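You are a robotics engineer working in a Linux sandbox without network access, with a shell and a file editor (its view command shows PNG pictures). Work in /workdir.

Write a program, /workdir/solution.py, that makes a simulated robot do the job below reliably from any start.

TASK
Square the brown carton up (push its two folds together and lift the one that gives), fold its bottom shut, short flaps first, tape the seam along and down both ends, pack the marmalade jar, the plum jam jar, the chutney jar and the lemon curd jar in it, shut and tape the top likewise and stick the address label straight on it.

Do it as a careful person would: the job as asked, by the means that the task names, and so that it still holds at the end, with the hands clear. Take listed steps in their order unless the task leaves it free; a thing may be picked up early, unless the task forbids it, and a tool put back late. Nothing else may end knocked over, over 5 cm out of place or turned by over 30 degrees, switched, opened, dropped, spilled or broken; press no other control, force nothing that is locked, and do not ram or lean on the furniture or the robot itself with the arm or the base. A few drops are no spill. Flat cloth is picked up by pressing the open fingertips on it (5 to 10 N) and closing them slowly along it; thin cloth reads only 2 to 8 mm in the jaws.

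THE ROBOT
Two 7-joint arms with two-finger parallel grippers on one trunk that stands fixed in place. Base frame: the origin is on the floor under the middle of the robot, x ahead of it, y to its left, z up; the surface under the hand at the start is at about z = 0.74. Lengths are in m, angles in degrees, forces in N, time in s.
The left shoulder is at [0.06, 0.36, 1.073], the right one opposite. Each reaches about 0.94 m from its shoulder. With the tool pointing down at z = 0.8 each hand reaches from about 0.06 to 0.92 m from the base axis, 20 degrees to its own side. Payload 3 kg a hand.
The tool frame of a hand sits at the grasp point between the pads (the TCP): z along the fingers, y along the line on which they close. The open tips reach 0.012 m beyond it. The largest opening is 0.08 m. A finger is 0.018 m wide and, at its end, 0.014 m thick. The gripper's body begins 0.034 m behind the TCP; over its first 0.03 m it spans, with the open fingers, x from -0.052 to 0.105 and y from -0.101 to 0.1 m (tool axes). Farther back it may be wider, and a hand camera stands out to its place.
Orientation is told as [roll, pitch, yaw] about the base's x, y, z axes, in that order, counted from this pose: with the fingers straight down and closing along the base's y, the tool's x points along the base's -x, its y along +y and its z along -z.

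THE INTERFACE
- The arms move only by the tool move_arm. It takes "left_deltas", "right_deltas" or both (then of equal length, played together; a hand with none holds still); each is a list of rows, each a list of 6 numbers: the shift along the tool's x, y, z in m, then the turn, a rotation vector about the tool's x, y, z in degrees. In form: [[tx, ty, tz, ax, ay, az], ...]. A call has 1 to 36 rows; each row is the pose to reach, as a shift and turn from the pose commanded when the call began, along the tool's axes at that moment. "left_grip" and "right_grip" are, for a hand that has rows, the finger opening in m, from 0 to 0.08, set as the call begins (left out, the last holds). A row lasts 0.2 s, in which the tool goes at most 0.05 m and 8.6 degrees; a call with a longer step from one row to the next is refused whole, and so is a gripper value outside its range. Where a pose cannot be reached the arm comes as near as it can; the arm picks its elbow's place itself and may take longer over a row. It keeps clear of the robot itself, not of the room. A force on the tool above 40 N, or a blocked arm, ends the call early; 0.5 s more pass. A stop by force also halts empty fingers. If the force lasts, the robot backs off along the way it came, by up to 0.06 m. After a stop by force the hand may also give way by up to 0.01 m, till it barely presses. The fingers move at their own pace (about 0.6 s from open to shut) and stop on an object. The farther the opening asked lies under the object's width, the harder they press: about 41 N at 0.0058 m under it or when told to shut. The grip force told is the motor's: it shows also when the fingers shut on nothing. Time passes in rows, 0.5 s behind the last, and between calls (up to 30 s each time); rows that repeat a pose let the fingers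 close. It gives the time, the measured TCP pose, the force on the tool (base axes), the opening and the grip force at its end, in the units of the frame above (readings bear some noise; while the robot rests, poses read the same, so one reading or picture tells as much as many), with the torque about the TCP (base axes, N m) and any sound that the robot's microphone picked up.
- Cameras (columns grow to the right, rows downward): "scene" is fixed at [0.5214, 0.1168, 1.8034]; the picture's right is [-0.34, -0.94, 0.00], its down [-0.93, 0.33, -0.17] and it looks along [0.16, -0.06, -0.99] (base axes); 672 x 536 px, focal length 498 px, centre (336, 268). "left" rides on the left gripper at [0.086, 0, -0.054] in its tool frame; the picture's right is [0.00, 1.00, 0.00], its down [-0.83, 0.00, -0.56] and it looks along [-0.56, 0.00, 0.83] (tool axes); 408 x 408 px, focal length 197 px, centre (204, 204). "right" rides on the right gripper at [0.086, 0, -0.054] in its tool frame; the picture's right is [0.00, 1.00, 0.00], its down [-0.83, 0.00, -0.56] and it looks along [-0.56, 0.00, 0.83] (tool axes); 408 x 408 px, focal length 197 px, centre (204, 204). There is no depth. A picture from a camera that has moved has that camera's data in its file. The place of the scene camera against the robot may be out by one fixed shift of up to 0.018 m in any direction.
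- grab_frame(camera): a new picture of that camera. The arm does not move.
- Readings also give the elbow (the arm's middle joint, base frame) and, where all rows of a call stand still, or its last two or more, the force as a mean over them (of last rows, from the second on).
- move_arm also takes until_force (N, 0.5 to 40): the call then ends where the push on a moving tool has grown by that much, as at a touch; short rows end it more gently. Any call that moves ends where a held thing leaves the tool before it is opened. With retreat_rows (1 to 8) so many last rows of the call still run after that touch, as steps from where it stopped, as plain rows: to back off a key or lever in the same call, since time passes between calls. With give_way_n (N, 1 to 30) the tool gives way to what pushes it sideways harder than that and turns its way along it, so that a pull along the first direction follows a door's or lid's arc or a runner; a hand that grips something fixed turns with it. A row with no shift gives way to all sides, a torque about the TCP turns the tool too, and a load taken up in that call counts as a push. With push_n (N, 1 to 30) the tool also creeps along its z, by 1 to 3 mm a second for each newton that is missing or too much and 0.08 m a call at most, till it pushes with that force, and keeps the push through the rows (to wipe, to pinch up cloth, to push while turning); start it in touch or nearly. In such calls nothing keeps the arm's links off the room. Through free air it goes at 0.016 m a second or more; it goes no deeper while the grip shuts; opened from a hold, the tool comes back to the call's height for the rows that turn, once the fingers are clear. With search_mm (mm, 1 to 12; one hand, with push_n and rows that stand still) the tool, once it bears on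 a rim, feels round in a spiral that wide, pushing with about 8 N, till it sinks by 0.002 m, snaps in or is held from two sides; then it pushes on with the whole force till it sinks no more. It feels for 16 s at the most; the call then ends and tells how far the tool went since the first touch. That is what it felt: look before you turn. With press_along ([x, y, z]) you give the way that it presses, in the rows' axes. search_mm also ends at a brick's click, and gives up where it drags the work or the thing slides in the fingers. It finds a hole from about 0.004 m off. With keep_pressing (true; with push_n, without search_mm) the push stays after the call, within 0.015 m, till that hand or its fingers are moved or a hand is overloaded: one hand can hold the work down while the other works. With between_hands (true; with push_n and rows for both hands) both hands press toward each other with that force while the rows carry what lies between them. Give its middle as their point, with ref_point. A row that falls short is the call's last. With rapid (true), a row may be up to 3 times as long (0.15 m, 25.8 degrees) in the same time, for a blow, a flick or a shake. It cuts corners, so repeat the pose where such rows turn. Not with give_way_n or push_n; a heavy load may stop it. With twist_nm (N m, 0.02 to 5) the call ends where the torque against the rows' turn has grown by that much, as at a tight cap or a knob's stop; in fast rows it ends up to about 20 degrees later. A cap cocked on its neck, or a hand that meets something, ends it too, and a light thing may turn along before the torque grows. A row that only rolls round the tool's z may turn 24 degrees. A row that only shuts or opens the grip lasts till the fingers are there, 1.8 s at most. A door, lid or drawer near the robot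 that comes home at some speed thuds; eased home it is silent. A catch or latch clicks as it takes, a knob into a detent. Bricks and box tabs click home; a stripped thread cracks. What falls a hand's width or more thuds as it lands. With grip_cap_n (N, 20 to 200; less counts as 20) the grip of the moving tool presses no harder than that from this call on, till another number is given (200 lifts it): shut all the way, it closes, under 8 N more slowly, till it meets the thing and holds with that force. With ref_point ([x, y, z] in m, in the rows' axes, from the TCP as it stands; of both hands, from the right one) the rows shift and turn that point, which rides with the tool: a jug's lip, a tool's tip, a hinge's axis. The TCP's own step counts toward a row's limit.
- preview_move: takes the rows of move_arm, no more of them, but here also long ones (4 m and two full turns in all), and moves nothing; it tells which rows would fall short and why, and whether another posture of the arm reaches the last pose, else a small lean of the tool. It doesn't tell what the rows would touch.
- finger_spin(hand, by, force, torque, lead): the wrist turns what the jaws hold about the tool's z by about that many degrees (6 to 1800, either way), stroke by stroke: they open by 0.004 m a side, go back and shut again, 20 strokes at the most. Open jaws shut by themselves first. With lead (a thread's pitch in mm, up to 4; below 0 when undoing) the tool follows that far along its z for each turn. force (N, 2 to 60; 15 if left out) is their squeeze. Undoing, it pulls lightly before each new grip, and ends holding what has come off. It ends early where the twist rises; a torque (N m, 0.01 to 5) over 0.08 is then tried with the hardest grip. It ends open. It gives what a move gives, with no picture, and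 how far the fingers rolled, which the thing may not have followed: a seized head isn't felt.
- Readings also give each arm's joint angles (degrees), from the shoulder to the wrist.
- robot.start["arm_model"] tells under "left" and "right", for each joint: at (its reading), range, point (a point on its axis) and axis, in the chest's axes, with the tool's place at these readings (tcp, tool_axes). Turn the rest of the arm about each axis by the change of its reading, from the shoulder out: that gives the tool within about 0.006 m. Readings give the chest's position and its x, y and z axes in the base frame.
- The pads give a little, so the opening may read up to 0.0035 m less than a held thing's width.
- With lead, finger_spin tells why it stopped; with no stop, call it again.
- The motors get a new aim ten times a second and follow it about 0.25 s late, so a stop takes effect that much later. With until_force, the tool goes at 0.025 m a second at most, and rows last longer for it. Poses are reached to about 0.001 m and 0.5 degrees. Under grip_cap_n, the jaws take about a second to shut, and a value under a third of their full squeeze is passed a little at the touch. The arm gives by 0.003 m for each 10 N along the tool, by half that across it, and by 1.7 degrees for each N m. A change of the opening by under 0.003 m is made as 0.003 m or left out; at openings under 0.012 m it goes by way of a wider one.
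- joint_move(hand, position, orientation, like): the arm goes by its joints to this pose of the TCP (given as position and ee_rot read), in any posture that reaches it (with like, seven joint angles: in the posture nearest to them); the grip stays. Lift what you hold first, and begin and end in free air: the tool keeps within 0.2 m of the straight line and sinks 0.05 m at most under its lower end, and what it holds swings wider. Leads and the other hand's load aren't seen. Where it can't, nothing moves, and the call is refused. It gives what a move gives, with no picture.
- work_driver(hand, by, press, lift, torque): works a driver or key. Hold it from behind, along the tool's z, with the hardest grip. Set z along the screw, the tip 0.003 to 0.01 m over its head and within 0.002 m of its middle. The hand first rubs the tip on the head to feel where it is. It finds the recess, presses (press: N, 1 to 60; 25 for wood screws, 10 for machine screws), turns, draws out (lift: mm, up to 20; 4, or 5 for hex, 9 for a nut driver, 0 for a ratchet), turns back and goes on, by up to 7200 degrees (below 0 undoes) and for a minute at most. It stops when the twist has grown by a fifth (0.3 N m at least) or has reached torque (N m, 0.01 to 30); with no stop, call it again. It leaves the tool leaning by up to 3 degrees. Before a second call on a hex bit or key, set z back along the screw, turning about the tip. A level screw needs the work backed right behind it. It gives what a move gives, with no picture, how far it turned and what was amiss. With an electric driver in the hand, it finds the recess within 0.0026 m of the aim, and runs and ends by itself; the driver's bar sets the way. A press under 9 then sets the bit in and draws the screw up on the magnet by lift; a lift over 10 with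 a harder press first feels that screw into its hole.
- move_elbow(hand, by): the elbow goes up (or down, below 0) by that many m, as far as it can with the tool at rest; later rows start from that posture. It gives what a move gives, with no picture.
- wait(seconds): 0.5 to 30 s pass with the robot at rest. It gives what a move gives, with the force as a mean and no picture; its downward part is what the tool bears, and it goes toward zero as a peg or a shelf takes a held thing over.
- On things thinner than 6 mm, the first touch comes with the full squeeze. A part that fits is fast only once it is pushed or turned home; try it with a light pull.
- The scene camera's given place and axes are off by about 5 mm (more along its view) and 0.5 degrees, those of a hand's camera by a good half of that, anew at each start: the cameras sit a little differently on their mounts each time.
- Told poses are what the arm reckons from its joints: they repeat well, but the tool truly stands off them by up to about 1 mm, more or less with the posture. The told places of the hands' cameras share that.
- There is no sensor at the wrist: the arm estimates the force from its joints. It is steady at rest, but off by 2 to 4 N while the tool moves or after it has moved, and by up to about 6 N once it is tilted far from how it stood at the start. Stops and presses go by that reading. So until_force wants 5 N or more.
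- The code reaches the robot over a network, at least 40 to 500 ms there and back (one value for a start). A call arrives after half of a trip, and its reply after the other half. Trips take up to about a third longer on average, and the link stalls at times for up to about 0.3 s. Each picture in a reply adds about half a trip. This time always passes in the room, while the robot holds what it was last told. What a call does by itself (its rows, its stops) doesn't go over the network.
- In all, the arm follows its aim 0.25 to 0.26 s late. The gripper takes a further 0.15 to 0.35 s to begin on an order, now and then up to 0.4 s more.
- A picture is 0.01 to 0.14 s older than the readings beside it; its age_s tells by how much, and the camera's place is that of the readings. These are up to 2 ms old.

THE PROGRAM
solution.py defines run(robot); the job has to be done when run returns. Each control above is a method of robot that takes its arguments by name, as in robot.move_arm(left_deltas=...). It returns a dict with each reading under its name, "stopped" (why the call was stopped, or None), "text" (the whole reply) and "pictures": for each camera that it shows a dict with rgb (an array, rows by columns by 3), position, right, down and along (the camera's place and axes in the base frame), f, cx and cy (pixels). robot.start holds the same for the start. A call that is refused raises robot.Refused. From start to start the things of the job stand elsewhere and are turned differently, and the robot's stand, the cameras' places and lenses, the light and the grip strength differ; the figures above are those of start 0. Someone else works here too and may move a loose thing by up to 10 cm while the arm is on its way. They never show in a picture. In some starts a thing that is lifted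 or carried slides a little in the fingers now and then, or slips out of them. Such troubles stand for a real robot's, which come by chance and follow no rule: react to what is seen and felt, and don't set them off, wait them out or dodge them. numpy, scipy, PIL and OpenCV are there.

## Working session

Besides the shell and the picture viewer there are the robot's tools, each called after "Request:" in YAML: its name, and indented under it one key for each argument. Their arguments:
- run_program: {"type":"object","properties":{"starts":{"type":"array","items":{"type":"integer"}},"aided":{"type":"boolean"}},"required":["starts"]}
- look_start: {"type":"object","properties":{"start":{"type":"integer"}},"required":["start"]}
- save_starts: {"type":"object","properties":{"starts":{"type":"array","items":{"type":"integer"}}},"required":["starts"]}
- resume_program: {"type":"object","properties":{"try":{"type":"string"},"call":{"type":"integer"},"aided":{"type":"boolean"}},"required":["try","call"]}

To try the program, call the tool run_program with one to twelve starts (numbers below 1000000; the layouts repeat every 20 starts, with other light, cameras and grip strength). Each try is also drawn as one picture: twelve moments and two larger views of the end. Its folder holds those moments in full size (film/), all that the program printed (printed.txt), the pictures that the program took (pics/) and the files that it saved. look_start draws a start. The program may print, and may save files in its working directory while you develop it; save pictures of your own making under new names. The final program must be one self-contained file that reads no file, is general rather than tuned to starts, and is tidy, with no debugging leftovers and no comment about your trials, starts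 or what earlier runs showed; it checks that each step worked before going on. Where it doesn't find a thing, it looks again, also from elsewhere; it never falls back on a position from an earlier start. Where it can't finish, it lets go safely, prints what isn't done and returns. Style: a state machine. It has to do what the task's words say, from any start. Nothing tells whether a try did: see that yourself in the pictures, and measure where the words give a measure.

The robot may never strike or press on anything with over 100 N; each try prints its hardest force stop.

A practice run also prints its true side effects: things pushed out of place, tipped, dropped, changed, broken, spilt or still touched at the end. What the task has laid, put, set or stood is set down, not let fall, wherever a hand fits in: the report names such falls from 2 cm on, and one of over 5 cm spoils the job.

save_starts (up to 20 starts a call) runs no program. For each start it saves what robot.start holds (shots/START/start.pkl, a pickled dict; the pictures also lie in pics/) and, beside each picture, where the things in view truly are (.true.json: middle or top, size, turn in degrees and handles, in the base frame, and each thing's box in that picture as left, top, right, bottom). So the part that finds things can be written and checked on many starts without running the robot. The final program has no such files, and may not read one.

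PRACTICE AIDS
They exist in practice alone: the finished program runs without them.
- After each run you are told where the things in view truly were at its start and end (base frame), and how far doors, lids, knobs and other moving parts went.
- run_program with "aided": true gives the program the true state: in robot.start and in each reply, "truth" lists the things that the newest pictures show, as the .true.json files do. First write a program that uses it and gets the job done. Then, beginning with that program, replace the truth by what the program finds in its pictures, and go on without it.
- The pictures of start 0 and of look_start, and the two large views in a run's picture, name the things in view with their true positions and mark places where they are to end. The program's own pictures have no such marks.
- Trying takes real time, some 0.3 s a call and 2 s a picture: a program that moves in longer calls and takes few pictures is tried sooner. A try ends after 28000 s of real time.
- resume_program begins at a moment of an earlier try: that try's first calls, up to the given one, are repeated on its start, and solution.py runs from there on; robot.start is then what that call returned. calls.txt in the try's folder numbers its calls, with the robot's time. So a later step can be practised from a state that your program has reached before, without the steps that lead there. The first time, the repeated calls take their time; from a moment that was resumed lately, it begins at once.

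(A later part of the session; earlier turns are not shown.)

```bash
cd /workdir && cat src/h_job.py
```

```text
# ---------------------------------------------------------------- the job

STATIONS = [(vec(.38, .2, 1.2), vec(.38, -.32, 1.2)), (vec(.55, .2, 1.15), vec(.55, -.32, 1.15)),
            (vec(.33, .1, 1.1), vec(.33, -.42, 1.1))]
STAGES = ('square the carton up', 'fold and tape its bottom', 'pack the jars', 'shut and tape its top', 'stick the label on')
MOST_TRIES = 9


class Job:
    """A state machine. Each state is a method that returns the next one's name.

    A state that moves the carton leaves guesses of how it may now lie or stand. The state 'inspect' looks,
    finds which came true and chooses from that what to do next, so a step that failed is done again.
    """

    def __init__(self, robot):
        self.robot = robot
        self.arms = Arms(robot)
        self.first_view = robot.start['pictures']['right'], self.arms.pose('right')
        self.cameras = {}
        self.room = self.carton = self.goal = None
        self.guesses = []
        self.history = []
        self.stage = 0
        self.loads = {}
        self.droop = USUAL_DROOP
        self.gun_home = None
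        self.free_slots = list(SLOTS)

    def run(self):
        state = 'survey'
        while state != 'done':
            self.history.append((state, self.stage))
            if state != 'inspect' and self.tries(state) > MOST_TRIES or self.tries('recover') > MOST_TRIES:
                return self.give_up()
            try:
                state = getattr(self, state)()
            except (Setback, self.robot.Refused) as trouble:
                print(f'{state}: {trouble}')
                state = 'recover'
        print('The carton is packed, taped and labelled.')

    def tries(self, state):
        return self.history.count((state, self.stage))

    def expect(self, **changes):
        """Notes what the carton should come to; it may also stay as it is."""
        self.guesses = [replace(self.carton, **changes), self.carton]

    # ------------------------------------------------------------ looking

    def look(self, hand):
        shot, tool = self.robot.grab_frame(camera=hand)['pictures'][hand], self.arms.pose(hand)
        if hand not in self.cameras:
            self.cameras[hand] = calibration(shot, tool)
        return Picture(shot, tool, self.arms.gap(hand), *self.cameras[hand])

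    def overview(self, hand):
        """A picture of one side of the table, from another place after each setback."""
        station = STATIONS[self.tries('recover') % len(STATIONS)][HANDS.index(hand)]
        self.arms.travel(**{hand: (station, down())}, grips=(OPEN, OPEN))
        return self.look(hand)

    def home_in(self, hand, name, place, hover, find):
        """Hovers over a thing till it shows where it is expected, and gives that place."""
        for _ in range(4):
            self.arms.travel(**{hand: hover(place)}, grips=(OPEN, OPEN))
            seen = find(self.look(hand), place) or find(self.overview(hand), place)
            if not seen:
                break
            if seen.distance(place) < .012:
                return seen
            place = seen
        raise Setback(f'the {name} is not to be found')

    def survey(self):
        left, right = (self.overview(hand) for hand in HANDS)
        flat = max((locate([right], Carton(Place()).shape, Place(x, -.22, -90), .11, 180) for x in (.42, .64)),
                   key=lambda found: found[1])
        gun = locate([right], GUN, Place(.55, -.52), .25, 60)
        tray = locate([left], TRAY, Place(.5, .15), .25, 45)
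        label = locate([left], LABEL, Place(.68, .12), .22, 45)
        for name, (_, quality), least in (('carton', flat, .09), ('tape gun', gun, .25), ('tray', tray, .2), ('label', label, .18)):
            if quality < least:
                raise Setback(f'the {name} is not to be seen')
        edge = table_edge([left, right])
        leaflet, quality = locate([right, Picture(*self.first_view, OPEN, *self.cameras['right'])],
                                  LEAFLET, Place(.75, -.22), .2, 25)
        self.room = Room(edge, leaflet if quality > .2 else Place(edge + .44, flat[0].y), tray[0], label[0], gun[0], {})
        jars = find_jars([left], tray[0], .2, len(LID_TINT), [self.room.feeder])
        self.room.jars = name_jars(left, [place for place, _ in jars], list(LID_TINT))
        self.guesses = [Carton(flat[0])]
        return 'inspect'

    def inspect(self):
        """Sees how the carton is, and so what is to be done next."""
        height = max(guess.rim + .19 if guess.standing else TABLE + .33 for guess in self.guesses)
        views = dict(zip(HANDS, end_views(self.guesses[0].place, height + .04 * (self.tries('recover') % 2))))
        views = {hand: view for hand, view in views.items() if hand not in self.loads}
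        for hand in views:
            if self.arms.winding(hand) > 90:
                self.arms.park(hand)
        self.arms.travel(**views, grips=(OPEN, OPEN))
        pictures = {hand: self.look(hand) for hand in views}
        for reach, swing in ((.03, 20), (.15, 60)):
            carton, quality = recognise(list(pictures.values()), self.guesses, reach, swing)
            if quality > .08:
                break
        else:
            raise Setback('the carton is not to be seen')
        self.carton, self.guesses = carton, [carton]
        if not carton.standing:
            return self.next_while_lying()
        if carton.sealed and self.free_slots:
            return self.next_while_packing(list(pictures.values()))
        return self.next_while_shutting(pictures)

    def at_site(self, work, state):
        """The state, or first a shove to a place that suits it better."""
        shoves = [done for done, _ in self.history[-6:] if done == 'shove']
        self.goal = self.room.better_site(self.carton, work) if len(shoves) < 3 else None
        return 'shove' if self.goal else state

    def next_while_lying(self):
        if self.carton.skew > 8:
            return 'stand' if self.carton.skew > 45 else 'square'
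        at_best = replace(self.carton, place=self.room.site(self.carton, at_flat_site))
        if self.room.strain(at_best, at_flat_site) > 12 and not self.gun_home:
            return 'make_room'
        return self.at_site(at_flat_site, 'square')

    def next_while_packing(self, pictures):
        carton, self.stage = self.carton, 2
        if max(carton.flaps[:2]) > -45:
            return 'spread_long'
        if max(carton.flaps[2:]) > -45:
            return 'spread_short'
        self.free_slots = [slot for slot in SLOTS if locate(pictures, JAR, carton.place.shifted(*slot), .01, 0)[1] < .2]
        return 'pack' if self.free_slots else 'inspect'

    def next_while_shutting(self, pictures):
        carton = self.carton
        self.stage = max(self.stage, 3 if carton.sealed else 1)
        if carton.tape:
            doubted = pictures if self.tries('lay_tape') < 5 else {}
            bare = [side for hand, side in zip(HANDS, SIDES)
                    if side not in carton.tape or hand in doubted and not taped(pictures[hand], carton, side)]
            if bare:
                return self.at_site(at_tape_site, 'hold_down') if 1 in bare else 'turn_round'
        if self.loads:
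            return 'return_gun'
        if len(carton.tape) == 2:
            if self.gun_home and self.tries('tidy_gun') < 2:
                return 'tidy_gun'
            return self.next_while_labelling(pictures) if carton.sealed else self.at_site(at_tumble_site, 'tumble')
        long, short = carton.flaps[:2], carton.flaps[2:]
        if max(long) < 15 and np.mean(short) < (48 if carton.sealed else 80) and self.tries('fold_short') < 3:
            return 'fold_short'
        return 'shut_top' if carton.sealed else 'fold_long' if min(long) < 33 else 'hold_down'

    def next_while_labelling(self, pictures):
        self.stage = 4
        spot = label_spot(self.carton)
        place, quality = locate(list(pictures.values()), label_shape(self.carton.rim + .002), spot, .03, 25)
        if quality < .2:
            return self.at_site(at_label_site, 'take_label')
        if abs(place.yaw - spot.yaw) > 5:
            print('The label is not straight.')
        self.arms.park(*HANDS)
        return 'done'

    # ------------------------------------------------------------ turning the carton

    def shove(self, half_turn=False):
        """Slides the carton to the goal with an open hand on it. Circling lets it turn with the hand."""
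        arms, start, goal = self.arms, self.carton.place, self.goal
        swing = 1.04 * (goal.yaw + 180 * half_turn - start.yaw)
        laps = max(2, round(abs(swing) / 25))
        top = .014 + (self.carton.rim if self.carton.standing else TABLE + 2 * CARD + WIDTH * sind(self.carton.skew))
        far = not (self.loads or half_turn) and any(overreach('left', (end.at(z=top), down())) for end in (start, goal))
        hand, other, yaw = ('right', 'left', 60) if far else ('left', 'right', -90)

        def pose(share, z):
            radius = .014 * min(1, 1.5 * laps * share, 1.5 * laps * (1 - share))
            return start.toward(goal, share).at(z=z) + radius * heading(360 * laps * share), down(yaw + swing * (share - .5))
        self.expect(place=goal, tape=tuple(-side if half_turn else side for side in self.carton.tape))
        arms.travel(**{hand: pose(0, top + .12), other: None if self.loads else PARKED[other]}, grips=(OPEN, OPEN))
        arms.go(hand, pose(0, top + .02))
        arms.go(hand, pose(0, top + .003), step=.006)
        arms.press(hand, 12)
        arms.press(hand, 12, *(pose(share, arms.aim[hand][0][2]) for share in np.linspace(0, 1, 9 * laps + 1)[1:]))
        arms.let_up(hand, .08)
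        return 'inspect'

    def turn_round(self):
        self.goal = self.room.site(self.carton, at_tape_site)
        return self.shove(half_turn=True)

    def square(self):
        """Pushes the folds together, lifting the right one, and folds the tube over so that it stays open."""
        arms, place, start = self.arms, self.carton.place, self.carton.skew
        arms.travel(*raised(on_folds(place, start, 0, -.02), .15), (0, 0))
        seen = fit_carton([self.look(hand) for hand in HANDS], self.carton, .12, 30)
        if seen.place.distance(place) > .01 or abs(seen.place.yaw - place.yaw) > 4:
            self.guesses = [seen, self.carton]
            return 'inspect'
        goal = self.room.site(replace(self.carton, skew=60), at_lying_site)
        self.expect(place=goal, skew=60)
        if start < 8:
            arms.both(beside_folds(place, -.008, .025, .03))
            arms.both(beside_folds(place, -.008, .003, .009), step=.008)
            arms.both(beside_folds(place, .005, .003, .009), beside_folds(place, .005, .006, .028),
                      beside_folds(place, .009, .006, .028), step=.004)
        else:
            arms.both(on_folds(place, start, 1, -.02), step=.02)
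        opening = [on_folds(place.toward(goal, np.interp(skew, [50, 120], [0, 1])), skew,
                            np.interp(skew, [8, 25, 60, 76, 120], [1, 2, 4, 8, 28]),
                            np.interp(skew, [8, 20, 40, 80], [.018, .012, .008, .004]))
                   for skew in (*range(10, 20, 2), *range(20, 35, 3), *range(36, 121, 4)) if skew > start]
        easing = [on_folds(goal, skew, np.interp(skew, [55, 76, 120], [1, 6, 28]), 0) for skew in range(116, 54, -4)]
        arms.both(*opening, *easing, step=.02, twist=6)
        loose = [moved(pose, side * goal.u * .02) for side, pose in zip(SIDES, easing[-1])]
        arms.both(raised(loose, .02), [above(loose[0], .24), above(loose[1], .14)])
        return 'inspect'

    def stand(self):
        """Tips the lying carton up by its upper flap, so that its open end points up."""
        arms, carton = self.arms, self.carton
        goal = self.room.site(replace(carton, standing=True), at_bench)
        pinch = tipping(carton, goal, 0)
        before = moved(pinch, -.07 * unit(pinch[1][:, 2] * (1, 1, 0)) + UP * .01)
        self.expect(place=goal, standing=True)
        arms.travel(above(before, .14), PARKED['right'], (OPEN, OPEN))
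        arms.go('left', before)
        arms.go('left', pinch, step=.02)
        if not .001 < arms.grip('left', 0, rows=5) < .01:
            raise Setback('the flap is not between the fingers')
        arms.go('left', *(tipping(carton, goal, angle) for angle in np.linspace(0, 90, 19)[1:]))
        arms.grip('left', .04)
        arms.go('left', backed(arms.aim['left'], .1))
        arms.park('left')
        return 'inspect'

    def tumble(self):
        """Rolls the taped carton onto its side between the fingertips."""
        arms, start = self.arms, self.carton.place
        lying = Carton(start, sealed=True, skew=90)
        goal = self.room.site(lying, at_lying_site)
        self.guesses = [replace(lying, place=goal), self.carton]
        arms.travel(*[(start.at(side * .22, z=self.carton.rim + .14), down(start.yaw + 90)) for side in SIDES], (0, 0))
        arms.both(tumbling(start, 0, .05, .06), tumbling(start, 0, .015))
        arms.both(tumbling(start, 0, -.004), step=.005)
        arms.both(*(tumbling(start.toward(goal, angle / 90), angle, -.004, .01) for angle in range(0, 91, 10)), step=.02)
        arms.both(tumbling(goal, 90, -.004), tumbling(goal, 90, .015), step=.005)
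        arms.both(tumbling(goal, 90, .04, .14))
        arms.park(*HANDS)
        return 'inspect'

    # ------------------------------------------------------------ flaps

    def fold(self, poses, start, end):
        """Brings both hands down outside two flaps, folds them in and lets them go."""
        outside = poses(self.carton, start, .025)
        self.arms.travel(*raised(outside, .12), (OPEN, OPEN) if poses is folding_short else (0, 0))
        self.arms.both(outside)
        self.arms.both(*(poses(self.carton, angle) for angle in sweep(start, end)), step=.015)
        self.arms.both(*(poses(self.carton, angle) for angle in sweep(end, 30, 20)), step=.025)
        self.arms.both(raised(poses(self.carton, 30), .11))
        return 'inspect'

    def fold_short(self):
        """Folds the short flaps in as far as there is room, since they spring back."""
        end, rest = (120, 54) if self.carton.sealed else (168, 98)
        self.expect(skew=90, flaps=(*self.carton.flaps[:2], rest, rest))
        return self.fold(folding_short, min(self.carton.flaps[2:]), end)

    def fold_long(self):
        self.expect(flaps=(47, 47, 98, 98))
        return self.fold(folding_long, min(self.carton.flaps[:2]), 92)

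    def spread(self, long):
        """Bends two flaps outward, out of the way of the hand with a jar."""
        arms, flaps = self.arms, self.carton.flaps
        self.expect(flaps=(-69, -69, *flaps[2:]) if long else (*flaps[:2], -69, -69))
        start = max(0, *(flaps[:2] if long else flaps[2:])) + 8
        arms.travel(*raised(spreading(self.carton, long, start), .08), (0, 0))
        arms.both(*(spreading(self.carton, long, angle) for angle in sweep(start, -135)), step=.015)
        arms.both(spreading(self.carton, long, -100), raised(spreading(self.carton, long, -80), .12), step=.025)
        return 'inspect'

    def spread_long(self):
        return self.spread(True)

    def spread_short(self):
        return self.spread(False)

    def shut_top(self):
        """Folds the top's long flaps over the short ones, and ends with the left hand holding both down."""
        arms, carton = self.arms, self.carton
        near, far = carton.flaps[:2]

        def poses(angle, gap=0.):
            return folding_long(carton, angle, gap, .045)
        self.carton = replace(carton, flaps=(24, 24, 90, 90))
        self.guesses = [self.carton, carton]
        arms.travel(above(poses(near, .02)[0], .12), holding_short(carton, .12), (0, OPEN))
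        if near < 15:
            arms.both((poses(near, .02)[0], holding_short(carton, .07)))
            arms.go('right', holding_short(carton, -.017), step=.015)
        else:
            arms.go('left', poses(near, .02)[0])
        arms.go('left', *(poses(angle)[0] for angle in sweep(near, 45)), step=.02)
        arms.go('right', holding_short(carton, .1), step=.025)
        arms.go('right', above(poses(far, .02)[1], .09), poses(far, .02)[1], grip=0)
        arms.go('right', *(poses(angle)[1] for angle in sweep(far, 45)), step=.02)
        arms.both(*(poses(angle) for angle in sweep(52, 88)), step=.015)
        arms.press('right', 12)
        arms.go('left', poses(60)[0], poses(30)[0], above(poses(15)[0], .05), step=.025)
        arms.go('left', above(straddling_near(carton, 10), .06), straddling_near(carton, 10), grip=STRADDLE)
        arms.go('left', *(straddling_near(carton, angle) for angle in sweep(20, 86)), step=.015)
        arms.press('left', 18, keep_pressing=True)
        arms.let_up('right', .03)
        arms.go('right', moved(arms.aim['right'], .12 * (UP + carton.place.u)))
        return 'take_gun'

    def hold_down(self):
        """Presses both long flaps shut with the left hand and keeps them so."""
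        arms, carton = self.arms, self.carton
        arms.travel(straddling(carton, .12), None if self.loads else PARKED['right'], (.07, None))
        arms.go('left', straddling(carton, .065))
        arms.go('left', straddling(carton, .025), step=.012)
        arms.go('left', straddling(carton, .002), step=.006, grip=.05)
        arms.press('left', 18, keep_pressing=True)
        return 'lay_tape' if self.loads else 'take_gun'

    # ------------------------------------------------------------ tape

    def take_gun(self):
        """Lifts the gun in a light grip, so that it droops till its handle rests against the hand."""
        arms = self.arms

        def find(picture, near):
            found = (locate([picture], GUN, near, reach, swing) for reach, swing in ((.03, 12), (.3, 180)))
            return next((place for place, quality in found if quality > .25), None)
        place = self.home_in('right', 'tape gun', self.room.gun, lambda gun: above(gun_at_rest(gun), .14), find)
        self.room.gun, self.gun_home = place, self.gun_home or place
        arms.go('right', above(gun_at_rest(place), .03), grip=.06)
        arms.go('right', gun_at_rest(place), step=.015)
        if not .017 < arms.grip('right', 0, rows=6, grip_cap_n=20) < .028:
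            raise Setback('the handle is not between the fingers')
        self.droop = USUAL_DROOP
        self.loads['right'] = gun_at_rest(self.gun_home)
        arms.go('right', *[above(gun_at_rest(place), .11)] * 3, step=.02)
        arms.go('right', above(gun_at_rest(place), .3), grip=0, grip_cap_n=200)
        return 'lay_tape'

    def held_carton(self):
        """The carton as the left camera sees it from close by, while that hand holds it shut."""
        shut, picture = replace(self.carton, flaps=(90, 90, 90, 90)), self.look('left')
        score, place = candidates([picture], shut.shape, shut.place, .024, 6, .0015, BROAD)[0]
        if score < .26 * agreement([picture], shut.shape, place)[1]:
            raise Setback('the carton is not under the left hand')
        return replace(self.carton, place=place) if place.distance(shut.place) > .005 else self.carton

    def lay_tape(self):
        """Rolls tape from just left of the seam's middle to the right end, and down that end."""
        arms = self.arms
        carton = self.carton = self.held_carton()

        def roller(u, z, pitch):
            return taping(carton, u, z, pitch, self.droop)
        arms.go('right', roller(.25, .1, 55), roller(.1, .07, 55))
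        self.centre_gun()
        arms.go('right', roller(-.02, .028, 55), step=.007)
        if not arms.touch('right', -UP, .028):
            raise Setback('the roller does not meet the top')
        self.expect(flaps=(90, 90, 90, 90), tape=tuple({*carton.tape, 1}))
        z = (arms.aim['right'][0] - roller(0, 0, 55)[0])[2] - .0025
        arms.go('right', roller(-.02, z, 55), roller(-.02, z, 55), roller(.097, z, 55), step=.008)
        arms.go('right', roller(.105, .03, 50), roller(.136, .02, 25), roller(.136, -.002, 12), step=.012, twist=6)
        if not arms.touch('right', -carton.place.u, .034):
            raise Setback('the roller does not meet the end wall')
        u = (arms.aim['right'][0] - roller(0, 0, 12)[0]) @ carton.place.u - .0045
        arms.go('right', roller(u, -.002, 12), roller(u, -.002, 12), roller(u, -.05, 12), step=.005)
        arms.go('right', roller(.14, -.05, 12), roller(.22, -.02, 35), roller(.28, .06, 55), step=.025, twist=6)
        arms.let_up('left', .08)
        return 'inspect'

    def centre_gun(self):
        """Brings the roller over the seam. The left camera sees from its tape how far the gun has drooped."""
        place = self.carton.place
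        for _ in range(6):
            self.arms.go('right', taping(self.carton, -.02, .04, 55, self.droop))
            face = [place.at(-.032, 0, self.carton.rim + z) for z in np.arange(.038, .06, .002)]
            offset, clearness = band(self.look('left'), 'tape', face, place.w, TAPE_WIDTH)
            if clearness > .3 and abs(offset) < .004:
                return
            error = math.degrees(offset / (GUN_ROLLER - GUN_HANDLE)[0]) if clearness > .3 else 11
            self.droop = (self.droop - error + 8) % 52 - 8
        raise Setback('the gun does not come over the seam')

    def tidy_gun(self):
        """Brings a gun that has slipped out of the hand back to its place."""
        self.take_gun()
        return 'return_gun'

    def make_room(self):
        """Sets the gun a little aside for a while, because the flat carton is hemmed in."""
        self.take_gun()
        self.room.gun = replace(self.gun_home, y=self.gun_home.y - .05)
        self.loads['right'] = gun_at_rest(self.room.gun)
        self.put_back('right')
        return 'inspect'

    def return_gun(self):
        self.put_back('right')
        self.room.gun, self.gun_home = self.gun_home, None
        return 'inspect'

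    def put_back(self, hand):
        """Sets what a hand holds down where it was taken from."""
        arms, pose = self.arms, self.loads[hand]
        arms.travel(**{hand: above(pose, .27)})
        arms.go(hand, above(pose, .11))
        arms.go(hand, above(pose, .01), step=.012)
        arms.touch(hand, -UP, .013, step=.002)
        arms.grip(hand, .06)
        del self.loads[hand]
        arms.go(hand, above(pose, .2))
        arms.park(hand)

    # ------------------------------------------------------------ jars

    def pack(self):
        """Takes the next jar by its lid and lowers it into a free slot till the hand meets the rim."""
        arms, carton, jars = self.arms, self.carton, self.room.jars
        if not jars:
            raise Setback('a jar is missing from the carton')
        name, axes = next(iter(jars)), down(carton.place.yaw + 90)
        taboo = [self.room.feeder, Block(carton.place, LENGTH / 2, WIDTH / 2, 1)]

        def find(picture, near):
            found = find_jars([picture], near, .02, 1, taboo)
            if found[0][1] < .25:
                others = [Block(place, .02, .02, 1) for other, place in jars.items() if other != name]
                found = find_jars([picture], near, .25, 1, taboo + others)
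            return found[0][0] if found[0][1] > .25 else None
        arms.travel((jars[name].at(z=1), axes), PARKED['right'])
        jars[name] = self.home_in('left', name + ' jar', jars[name], lambda jar: (jar.at(z=.91), axes), find)
        pick = jars[name].at(z=JAR_TOP - .003), axes
        arms.go('left', above(pick, .035), grip=.068)
        arms.go('left', pick, step=.015)
        if not .041 < arms.grip('left', 0) < .052:
            raise Setback('the jar is not between the fingers')
        self.loads['left'] = pick
        slot = carton.place.at(*self.free_slots[0], carton.rim), axes
        arms.go('left', above(pick, .05), above(pick, .16), step=.03)
        arms.go('left', above(slot, .115), above(slot, .02))
        arms.go('left', above(slot, -.026), step=.012)
        arms.touch('left', -UP, .01, step=.002)
        arms.grip('left', .056)
        del self.loads['left'], jars[name]
        arms.go('left', above(slot, .12))
        return 'inspect'

    # ------------------------------------------------------------ label

    def take_label(self):
        """Pinches the label's free end and peels it off the feeder."""
        arms = self.arms

        def find(picture, near):
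            place, quality = locate([picture], LABEL, near, .12, 30)
            return place if quality > .18 else None
        arms.travel((self.room.label.at(-.08, z=1.03), down(self.room.label.yaw)), PARKED['right'])
        label = self.room.label = self.home_in('left', 'label', self.room.label,
                                               lambda place: (place.at(-.03, z=.98), down(place.yaw)), find)
        pinch = backed(pinching(label.at(.017 - LABEL_LENGTH / 2, z=LABEL_HEIGHT + .001), label.yaw), .012)
        arms.go('left', above(backed(pinch, .06), .1), backed(pinch, .04), grip=.04)
        arms.go('left', pinch, step=.012)
        arms.grip('left', 0)
        arms.go('left', above(backed(pinch, .03), .02), step=.008)
        arms.go('left', above(backed(pinch, .08), .14), step=.02)
        return 'stick_label'

    def stick_label(self):
        """Lays the label from its far end on, which the right hand pins while the left one lets go."""
        arms, carton = self.arms, self.carton
        u = carton.place.u
        arms.travel(lowering_label(carton, .18), dabbing(carton, .13, 0, .1), (None, OPEN))
        arms.go('left', lowering_label(carton, .12))
        self.look('right')
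        arms.move({'left': [lowering_label(carton, .088)], 'right': [arms.aim['right']]}, {'right': 0}, step=.015)
        arms.go('left', *(lowering_label(carton, height) for height in (.07, .05, .03)), step=.006)
        self.dab(.04, 0)
        arms.grip('left', .012, rows=3)
        arms.go('left', moved(arms.aim['left'], UP * .008 - u * .02), moved(arms.aim['left'], UP * .03 - u * .05), step=.006)
        arms.go('left', moved(arms.aim['left'], UP * .12 - u * .08))
        for spot in ((0, 0), (-.04, -.018), (-.04, .018)):
            arms.go('right', above(arms.aim['right'], .015))
            self.dab(*spot)
        arms.go('right', above(arms.aim['right'], .1))
        return 'inspect'

    def dab(self, u, w):
        self.arms.go('right', dabbing(self.carton, u, w, .015), step=.03)
        if not self.arms.touch('right', -UP, .025):
            raise Setback('the fingers do not meet the top')

    # ------------------------------------------------------------ trouble

    def recover(self):
        """Frees the hands, so that a fresh look can tell how to go on."""
        arms = self.arms
        arms.accept(*HANDS)
        self.loads = {hand: pose for hand, pose in self.loads.items() if arms.gap(hand) > .012}
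        for hand in reversed(HANDS):
            if hand not in self.loads:
                arms.grip(hand, min(OPEN, arms.gap(hand) + .012), rows=2)
                arms.go(hand, backed(arms.aim[hand], .03), step=.01)
            arms.go(hand, above(arms.aim[hand], max(.02, 1.06 - arms.aim[hand][0][2])), step=.03)
        for hand in list(self.loads):
            self.put_back(hand)
        arms.park(*HANDS)
        return 'inspect' if self.guesses else 'survey'

    def give_up(self):
        with suppress(Setback, self.robot.Refused):
            self.recover()
        print('Not done:', ', '.join(STAGES[self.stage:]))


def run(robot):
    Job(robot).run()
```

```bash
cd /workdir && cat src/a_base.py src/e_arms.py src/f_poses.py
```

```text
"""Erect a flat carton, tape its bottom, pack four jars, tape its top and label it.

Lengths are in metres and angles in degrees, in the robot's base frame. A carton's own
axes are u (along its long walls, from the robot's left to its right) and w (away from
the robot). Everything is located with the two hand cameras.
"""
import math
from contextlib import suppress
from dataclasses import dataclass, replace
from functools import cached_property

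import cv2
import numpy as np
from scipy.optimize import linear_sum_assignment
from scipy.spatial.transform import Rotation

TABLE = 0.74
HANDS, SIDES = ('left', 'right'), (-1, 1)
OPEN = .08


class Setback(Exception):
    """A step did not come out as planned."""


# ---------------------------------------------------------------- geometry

def vec(*values):
    return np.array(values, float)


UP = vec(0, 0, 1)
DOWNWARD = np.diag([-1., 1., -1.])


def sind(a):
    return math.sin(math.radians(a))


def cosd(a):
    return math.cos(math.radians(a))


def wrap(a, period=360):
    return (a + period / 2) % period - period / 2


def sweep(start, end, step=10):
    """Angles from start to end, a step apart at the most."""
    return np.linspace(start, end, math.ceil(abs(end - start) / step) + 1)


def unit(v):
    return v / np.linalg.norm(v)


def heading(yaw):
    return vec(cosd(yaw), sind(yaw), 0)


def turn(axis, angle):
    return Rotation.from_rotvec(unit(axis) * angle, degrees=True).as_matrix()


def angle_between(a, b):
    return math.degrees(Rotation.from_matrix(a.T @ b).magnitude())


def between(a, b, share):
    return a @ Rotation.from_rotvec(Rotation.from_matrix(a.T @ b).as_rotvec() * share).as_matrix()


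def down(yaw=0.):
    """Tool axes with the fingers straight down and the camera looking towards yaw."""
    return turn(UP, yaw) @ DOWNWARD


def tool_axes(z, x):
    """Tool axes with the fingers along z and the camera on the side x."""
    z = unit(z)
    x = unit(x - z * (x @ z))
    return np.column_stack([x, np.cross(z, x), z])


def leaning(toward, angle, camera):
    """Tool axes with the fingers pointing down and, by angle, toward a level direction."""
    return tool_axes(toward * sind(angle) - UP * cosd(angle), camera)


def tip_at(point, axes, tip=(0, 0, 0)):
    """The tool pose that brings a point given in tool axes to a place."""
    return point - axes @ vec(*tip), axes


def moved(pose, shift):
    return pose[0] + shift, pose[1]


def above(pose, height):
    return moved(pose, UP * height)


def raised(poses, height):
    return [above(pose, height) for pose in poses]


def backed(pose, distance):
    """The pose drawn back along the fingers."""
    return moved(pose, -distance * pose[1][:, 2])


@dataclass(frozen=True)
class Place:
    """A position and heading on the table."""
    x: float = 0.
    y: float = 0.
    yaw: float = 0.

    @property
    def u(self):
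        return heading(self.yaw)

    @property
    def w(self):
        return heading(self.yaw + 90)

    def at(self, u=0., w=0., z=TABLE):
        return vec(self.x, self.y, z) + u * self.u + w * self.w

    def toward(self, other, share):
        return Place(self.x + (other.x - self.x) * share, self.y + (other.y - self.y) * share,
                     self.yaw + (other.yaw - self.yaw) * share)

    def distance(self, other):
        return math.hypot(self.x - other.x, self.y - other.y)

    def shifted(self, u=0., w=0., yaw=0.):
        return Place(*self.at(u, w)[:2], self.yaw + yaw)



# ---------------------------------------------------------------- the two arms

SHOULDER = {'left': vec(.06, .36, 1.073), 'right': vec(.06, -.36, 1.073)}
PARKED = {'left': (vec(.45, .15, 1.1), down()), 'right': (vec(.48, -.55, 1.1), down())}
WRIST_MIDDLE = {'left': -60, 'right': 40}
EASY_POSTURE = [10, -5, 5, 125, 0, 60, 15]
EASY_REACH = .77


def wrist_from_shoulder(hand, pose):
    return backed(pose, .21)[0] - SHOULDER[hand]


def overreach(hand, pose):
    """By how much a pose lies farther off than the arm goes with ease."""
    return max(0, np.linalg.norm(wrist_from_shoulder(hand, pose)) - EASY_REACH)


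def facing(hand, axes):
    """The yaw of a tool, counted within the turn that this hand's wrist has."""
    _, _, z, w = Rotation.from_matrix(axes @ DOWNWARD).as_quat()
    return WRIST_MIDDLE[hand] + wrap(2 * math.degrees(math.atan2(z, w)) - WRIST_MIDDLE[hand])


class Arms:
    """Moves the hands through poses given in the base frame. A pose is (position, axes)."""

    def __init__(self, robot):
        self.robot = robot
        self.reading = robot.start
        self.aim = {hand: self.pose(hand) for hand in HANDS}

    def pose(self, hand):
        axes = Rotation.from_euler('xyz', self.reading[hand + '_ee_rot'], degrees=True).as_matrix() @ DOWNWARD
        return vec(*self.reading[hand + '_position']), axes

    def gap(self, hand):
        return self.reading[hand + '_finger_gap']

    def accept(self, *hands):
        """Go on from where the hands have come to."""
        for hand in hands:
            self.aim[hand] = self.pose(hand)

    def divide(self, paths, step, twist):
        """Cuts the paths into rows, so that the hands pass their n-th poses together."""
        rows = {hand: [] for hand in paths}
        last = {hand: self.aim[hand] for hand in paths}
        for leg in range(max(map(len, paths.values()))):
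            goal = {hand: path[min(leg, len(path) - 1)] for hand, path in paths.items()}
            count = math.ceil(max(max(np.linalg.norm(goal[hand][0] - last[hand][0]) / step,
                                      angle_between(last[hand][1], goal[hand][1]) / twist, .1) for hand in paths))
            for hand in paths:
                (start, axes), (end, final) = last[hand], goal[hand]
                rows[hand] += [(start + (end - start) * share, between(axes, final, share))
                               for share in np.arange(1, count + 1) / count]
            last = goal
        return rows

    def move(self, paths, grips=None, step=.045, twist=8, **options):
        """Follows the paths. Returns True if a touch that was asked for ended the move."""
        rows = self.divide(paths, step, twist)
        grips = {hand + '_grip': float(gap) for hand, gap in (grips or {}).items() if gap is not None}
        for first in range(0, len(next(iter(rows.values()))), 36):
            batch = {hand: poses[first:first + 36] for hand, poses in rows.items()}
            deltas = {hand + '_deltas': [self.delta(hand, pose) for pose in poses] for hand, poses in batch.items()}
            self.reading = self.robot.move_arm(**deltas, **grips, **options)
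            grips = {}
            if self.reading['stopped']:
                self.accept(*HANDS)
                if 'until_force' in options:
                    return True
                raise Setback(self.reading['stopped'])
            for hand, poses in batch.items():
                self.aim[hand] = poses[-1]
                if 'push_n' in options:
                    self.accept(hand)
                elif any(key.startswith(hand + ' hand out of reach') for key in self.reading):
                    self.accept(hand)
                    (place, axes), (wanted, final) = self.aim[hand], poses[-1]
                    if np.linalg.norm(place - wanted) > .005 or angle_between(axes, final) > 3:
                        raise Setback(f'the {hand} hand cannot reach {np.round(wanted, 2)}')
        return False

    def delta(self, hand, pose):
        start, axes = self.aim[hand]
        return [*(axes.T @ (pose[0] - start)).tolist(),
                *Rotation.from_matrix(axes.T @ pose[1]).as_rotvec(degrees=True).tolist()]

    def go(self, hand, *poses, grip=None, **options):
        return self.move({hand: poses}, {hand: grip}, **options)

    def both(self, *pairs, grip=None, **options):
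        self.move(dict(zip(HANDS, zip(*pairs))), dict.fromkeys(HANDS, grip), **options)

    def travel(self, left=None, right=None, grips=(None, None)):
        """Goes through free air, as far as each arm reaches and turning its wrist the way round that it can."""
        paths = {}
        for hand, goal in zip(HANDS, (left, right)):
            if goal is not None:
                inward = -unit(wrist_from_shoulder(hand, goal) * (1, 1, 0))
                start, goal = self.aim[hand], moved(goal, overreach(hand, goal) * inward)
                yaws = [facing(hand, axes) for _, axes in (start, goal)]
                halfway = down(np.mean(yaws)) if np.ptp(yaws) > 120 else between(start[1], goal[1], .5)
                paths[hand] = [((start[0] + goal[0]) / 2, halfway), goal]
        self.move(paths, {hand: gap for hand, gap in zip(HANDS, grips) if hand in paths})

    def winding(self, hand):
        """How far an arm is twisted about its upper arm or forearm."""
        return np.abs(self.reading[hand + '_joint angles'])[[2, 4]].max()

    def park(self, *hands):
        """Takes the hands aside and unwinds their arms."""
        self.travel(**{hand: PARKED[hand] for hand in hands})
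        for hand in hands:
            if self.winding(hand) > 45:
                self.reading = self.robot.joint_move(hand=hand, position=PARKED[hand][0].tolist(),
                                                     orientation=[0, 0, 0], like=EASY_POSTURE)
                self.accept(hand)

    def grip(self, hand, gap, rows=4, **options):
        self.go(hand, *[self.aim[hand]] * rows, grip=gap, **options)
        return self.gap(hand)

    def press(self, hand, force, *poses, **options):
        """Bears down with a force, on the spot or along a path."""
        downward = (self.aim[hand][1].T @ -UP).tolist()
        self.go(hand, *(poses or [self.aim[hand]] * 4), push_n=force, press_along=downward, **options)

    def let_up(self, hand, height):
        """Ends a press. The arm gave way under it, so its aim is read anew once it rests in the air."""
        self.go(hand, *[above(self.aim[hand], height)] * 4, step=.03)
        self.accept(hand)

    def touch(self, hand, direction, travel, step=.003):
        """Feels its way along a direction. Returns True at a touch."""
        return self.go(hand, moved(self.aim[hand], direction * travel), step=step, until_force=5)


# ---------------------------------------------------------------- where the hands go
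# Functions for both hands give the left and the right hand's pose.

FRONT_TIP, BACK_PAD = (.009, 0, .012), (-.009, 0, .005)
GUN_HEIGHT, GUN_HANDLE, GUN_ROLLER = .769, vec(-.048, -.0165, 0), vec(.142, -.05, 0)
USUAL_DROOP = 25
STRADDLE = .06
SLOTS = [(.041, -.033), (.041, .033), (-.041, -.033), (-.041, .033)]


def end_views(place, height):
    """Both cameras looking down at the carton from beyond its ends."""
    place = replace(place, yaw=np.clip(place.yaw, -130, -70))
    return [(place.at(side * .12, z=height), down(place.yaw + 90 + 90 * side)) for side in SIDES]


def beside_folds(place, inward, left_height, right_height):
    """Shut fingers at the two folds of the flat carton."""
    half = (LENGTH + WIDTH) / 2 - inward
    return [tip_at(place.at(-half, z=TABLE + left_height), leaning(place.u, 5, place.u), FRONT_TIP),
            tip_at(place.at(half, z=TABLE + right_height), leaning(place.u, 4, place.u), BACK_PAD)]


def on_folds(place, skew, tilt, squeeze):
    """Shut fingers on the two folds of the lying carton, whose left fold is lifted by a tilt."""
    u, opened = place.u, min(1, skew / 60)
    base = LENGTH * (u * cosd(tilt) - UP * sind(tilt))
    span = base + WIDTH * (u * cosd(skew - tilt) + UP * sind(skew - tilt))
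    left, along = place.at(-span @ u / 2, z=TABLE + .0045 - base[2]), unit(span)
    return [tip_at(left + along * (squeeze / 2 - .002 * opened) - UP * .001,
                   leaning(u, max(5, skew - tilt - 27), u), FRONT_TIP),
            tip_at(left + span - along * (squeeze / 2 - .003 * opened),
                   leaning(u, max(4, math.degrees(math.asin(along[2]))), u), BACK_PAD)]


def tipping(carton, goal, angle):
    """The left hand pinching the upper flap of the lying carton and tipping it up by an angle."""
    share, bend = min(angle / 70, 1), np.interp(angle, [0, 28], [12, 0])
    place = carton.place.toward(goal, share)
    far, height = WALL + (CARD if carton.sealed else FLAP), WIDTH * sind(carton.skew) + .005
    lift = np.interp(angle, [0, 30, 70, 90], [.006, .02, .02, .003])
    pivot = place.at(WIDTH / 2 * cosd(carton.skew) - .05, far - (far + height / 2) * share, TABLE + lift)
    pinch = -place.w * (far + WALL + .06 * cosd(bend)) + UP * (height + .06 * sind(bend))
    pointing = heading(place.yaw + 90 - np.clip(carton.place.yaw + 136, 15, 40))
    return (pivot + turn(place.u, -angle) @ pinch,
            turn(place.u, -max(angle, 28)) @ tool_axes(pointing, np.cross(UP, pointing)))


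def tumbling(place, angle, gap, lift=0.):
    """Shut fingertips on both end walls of the bottom-up carton, rolling it away by an angle."""
    u, half_height, half_width = place.u, WALL + FLAP / 2, WIDTH / 2 + CARD / 2
    middle = place.at(z=TABLE + half_height * cosd(angle) + half_width * sind(angle) + lift)
    spot = middle + turn(u, -angle) @ (UP * (half_height - .02) - place.w * (half_width - .02))
    return [tip_at(spot + side * u * (END + gap), turn(u, 65 - angle) @ tool_axes(-side * u, UP), (0, 0, .012))
            for side in SIDES]


def behind_flap(hinge, outward, angle, face, radius, thickness):
    """The middle of a fingertip that holds a flap at an angle; the finger's face leans out by face."""
    def along(a):
        return UP * cosd(a) - outward * sind(a)
    if angle < -face:
        return hinge + FLAP * along(angle) - (FLAP - radius) * along(-face) + thickness * along(-face - 90)
    return hinge + radius * along(angle) + thickness * along(angle - 90)


def folding_short(carton, angle, gap=0.):
    """The inner finger of each open hand behind a short flap."""
    lean = np.interp(angle, [-40, 30, 130, 165], [13, 20, 20, 13])
    radius = np.interp(angle, [0, 90, 120, 165], [.058, .042, .04, .028])
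    poses = []
    for side in SIDES:
        outward = side * carton.place.u
        point = behind_flap(carton.top + outward * .104 - UP * .004, outward, angle, lean - 11, radius, .009)
        poses.append(tip_at(point + outward * gap, leaning(-outward, lean, -carton.place.w), (0, side * .047, .005)))
    return poses


def folding_long(carton, angle, gap=0., right_shift=0.):
    """Shut fingers behind the long flaps, the left hand at the near one."""
    lean, radius = np.interp(angle, [-40, 30], [30, 42]), np.interp(angle, [0, 90], [.058, .048])
    poses = []
    for side, shift in zip(SIDES, (0, right_shift)):
        outward = side * carton.place.w
        point = behind_flap(carton.place.at(shift, side * WIDTH / 2, carton.rim), outward, angle, lean, radius, .011)
        poses.append(tip_at(point + outward * gap, leaning(-outward, lean, outward), (0, 0, .004)))
    return poses


def spreading(carton, long, angle):
    """Shut fingers inside the long or the short flaps, holding them at an angle."""
    across, half, drop, lean = (carton.place.w, .074, 0, 22) if long else (carton.place.u, .104, .004, 15)
    return [tip_at(carton.top - UP * drop + outward * (half - .06 * sind(angle) - .012 * cosd(angle))
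                   + UP * (.06 * cosd(angle) - .012 * sind(angle)), leaning(-outward, lean, outward), (0, 0, .004))
            for outward in (-across, across)]


def holding_short(carton, height):
    """The open right hand with one finger on each short flap."""
    return carton.place.at(0, .046, carton.rim + height), leaning(-carton.place.w, 17, carton.place.w)


def straddling(carton, height, w=0.):
    """The left hand at the left end with one finger on each long flap."""
    return tip_at(carton.place.at(-.078, w, carton.rim + .002 + height),
                  leaning(carton.place.u, 28, -carton.place.u), FRONT_TIP)


def straddling_near(carton, angle):
    """The straddling hand with its near finger behind the near flap."""
    return straddling(carton, .045 * cosd(angle) + .002 * sind(angle),
                      (STRADDLE - WIDTH) / 2 + .045 * sind(angle) - .002 * cosd(angle))


def gripping_gun(handle, gun_axes, droop):
    """The right hand on the gun, whose nose has sunk about the pads by a droop."""
    return handle, gun_axes @ turn(vec(0, 1, 0), -droop) @ DOWNWARD


def gun_at_rest(place):
    return gripping_gun(place.at(*GUN_HANDLE[:2], GUN_HEIGHT), turn(UP, place.yaw), 0)


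def taping(carton, u, z, pitch, droop):
    """The gun upright over the seam, with its roller's axis at u and z from the middle of the top."""
    nose = -carton.place.u * cosd(pitch) - UP * sind(pitch)
    axes = tool_axes(carton.place.w, nose)
    return gripping_gun(carton.place.at(u, 0, carton.rim + z) + axes @ (GUN_HANDLE - GUN_ROLLER), axes, droop)


def pinching(point, yaw, pitch=50):
    """Fingers pointing along a heading and downward, closing on something level."""
    return point, leaning(heading(yaw), pitch, heading(yaw + 90))


def label_spot(carton):
    return carton.place.shifted(w=.028)


def lowering_label(carton, height):
    """The left hand at a height over the top, with the hanging label's far end over its place."""
    back = np.interp(height, [.03, .05, .07, .084], [.102, .095, .084, .073])
    return pinching(label_spot(carton).at(.055 - back, z=carton.rim + .002 + height), carton.place.yaw)


def dabbing(carton, u, w, height):
    """The shut right hand at a height over a point of the label."""
    return label_spot(carton).at(u, w, carton.rim + .0155 + height), leaning(-carton.place.u, 10, carton.place.u)
```

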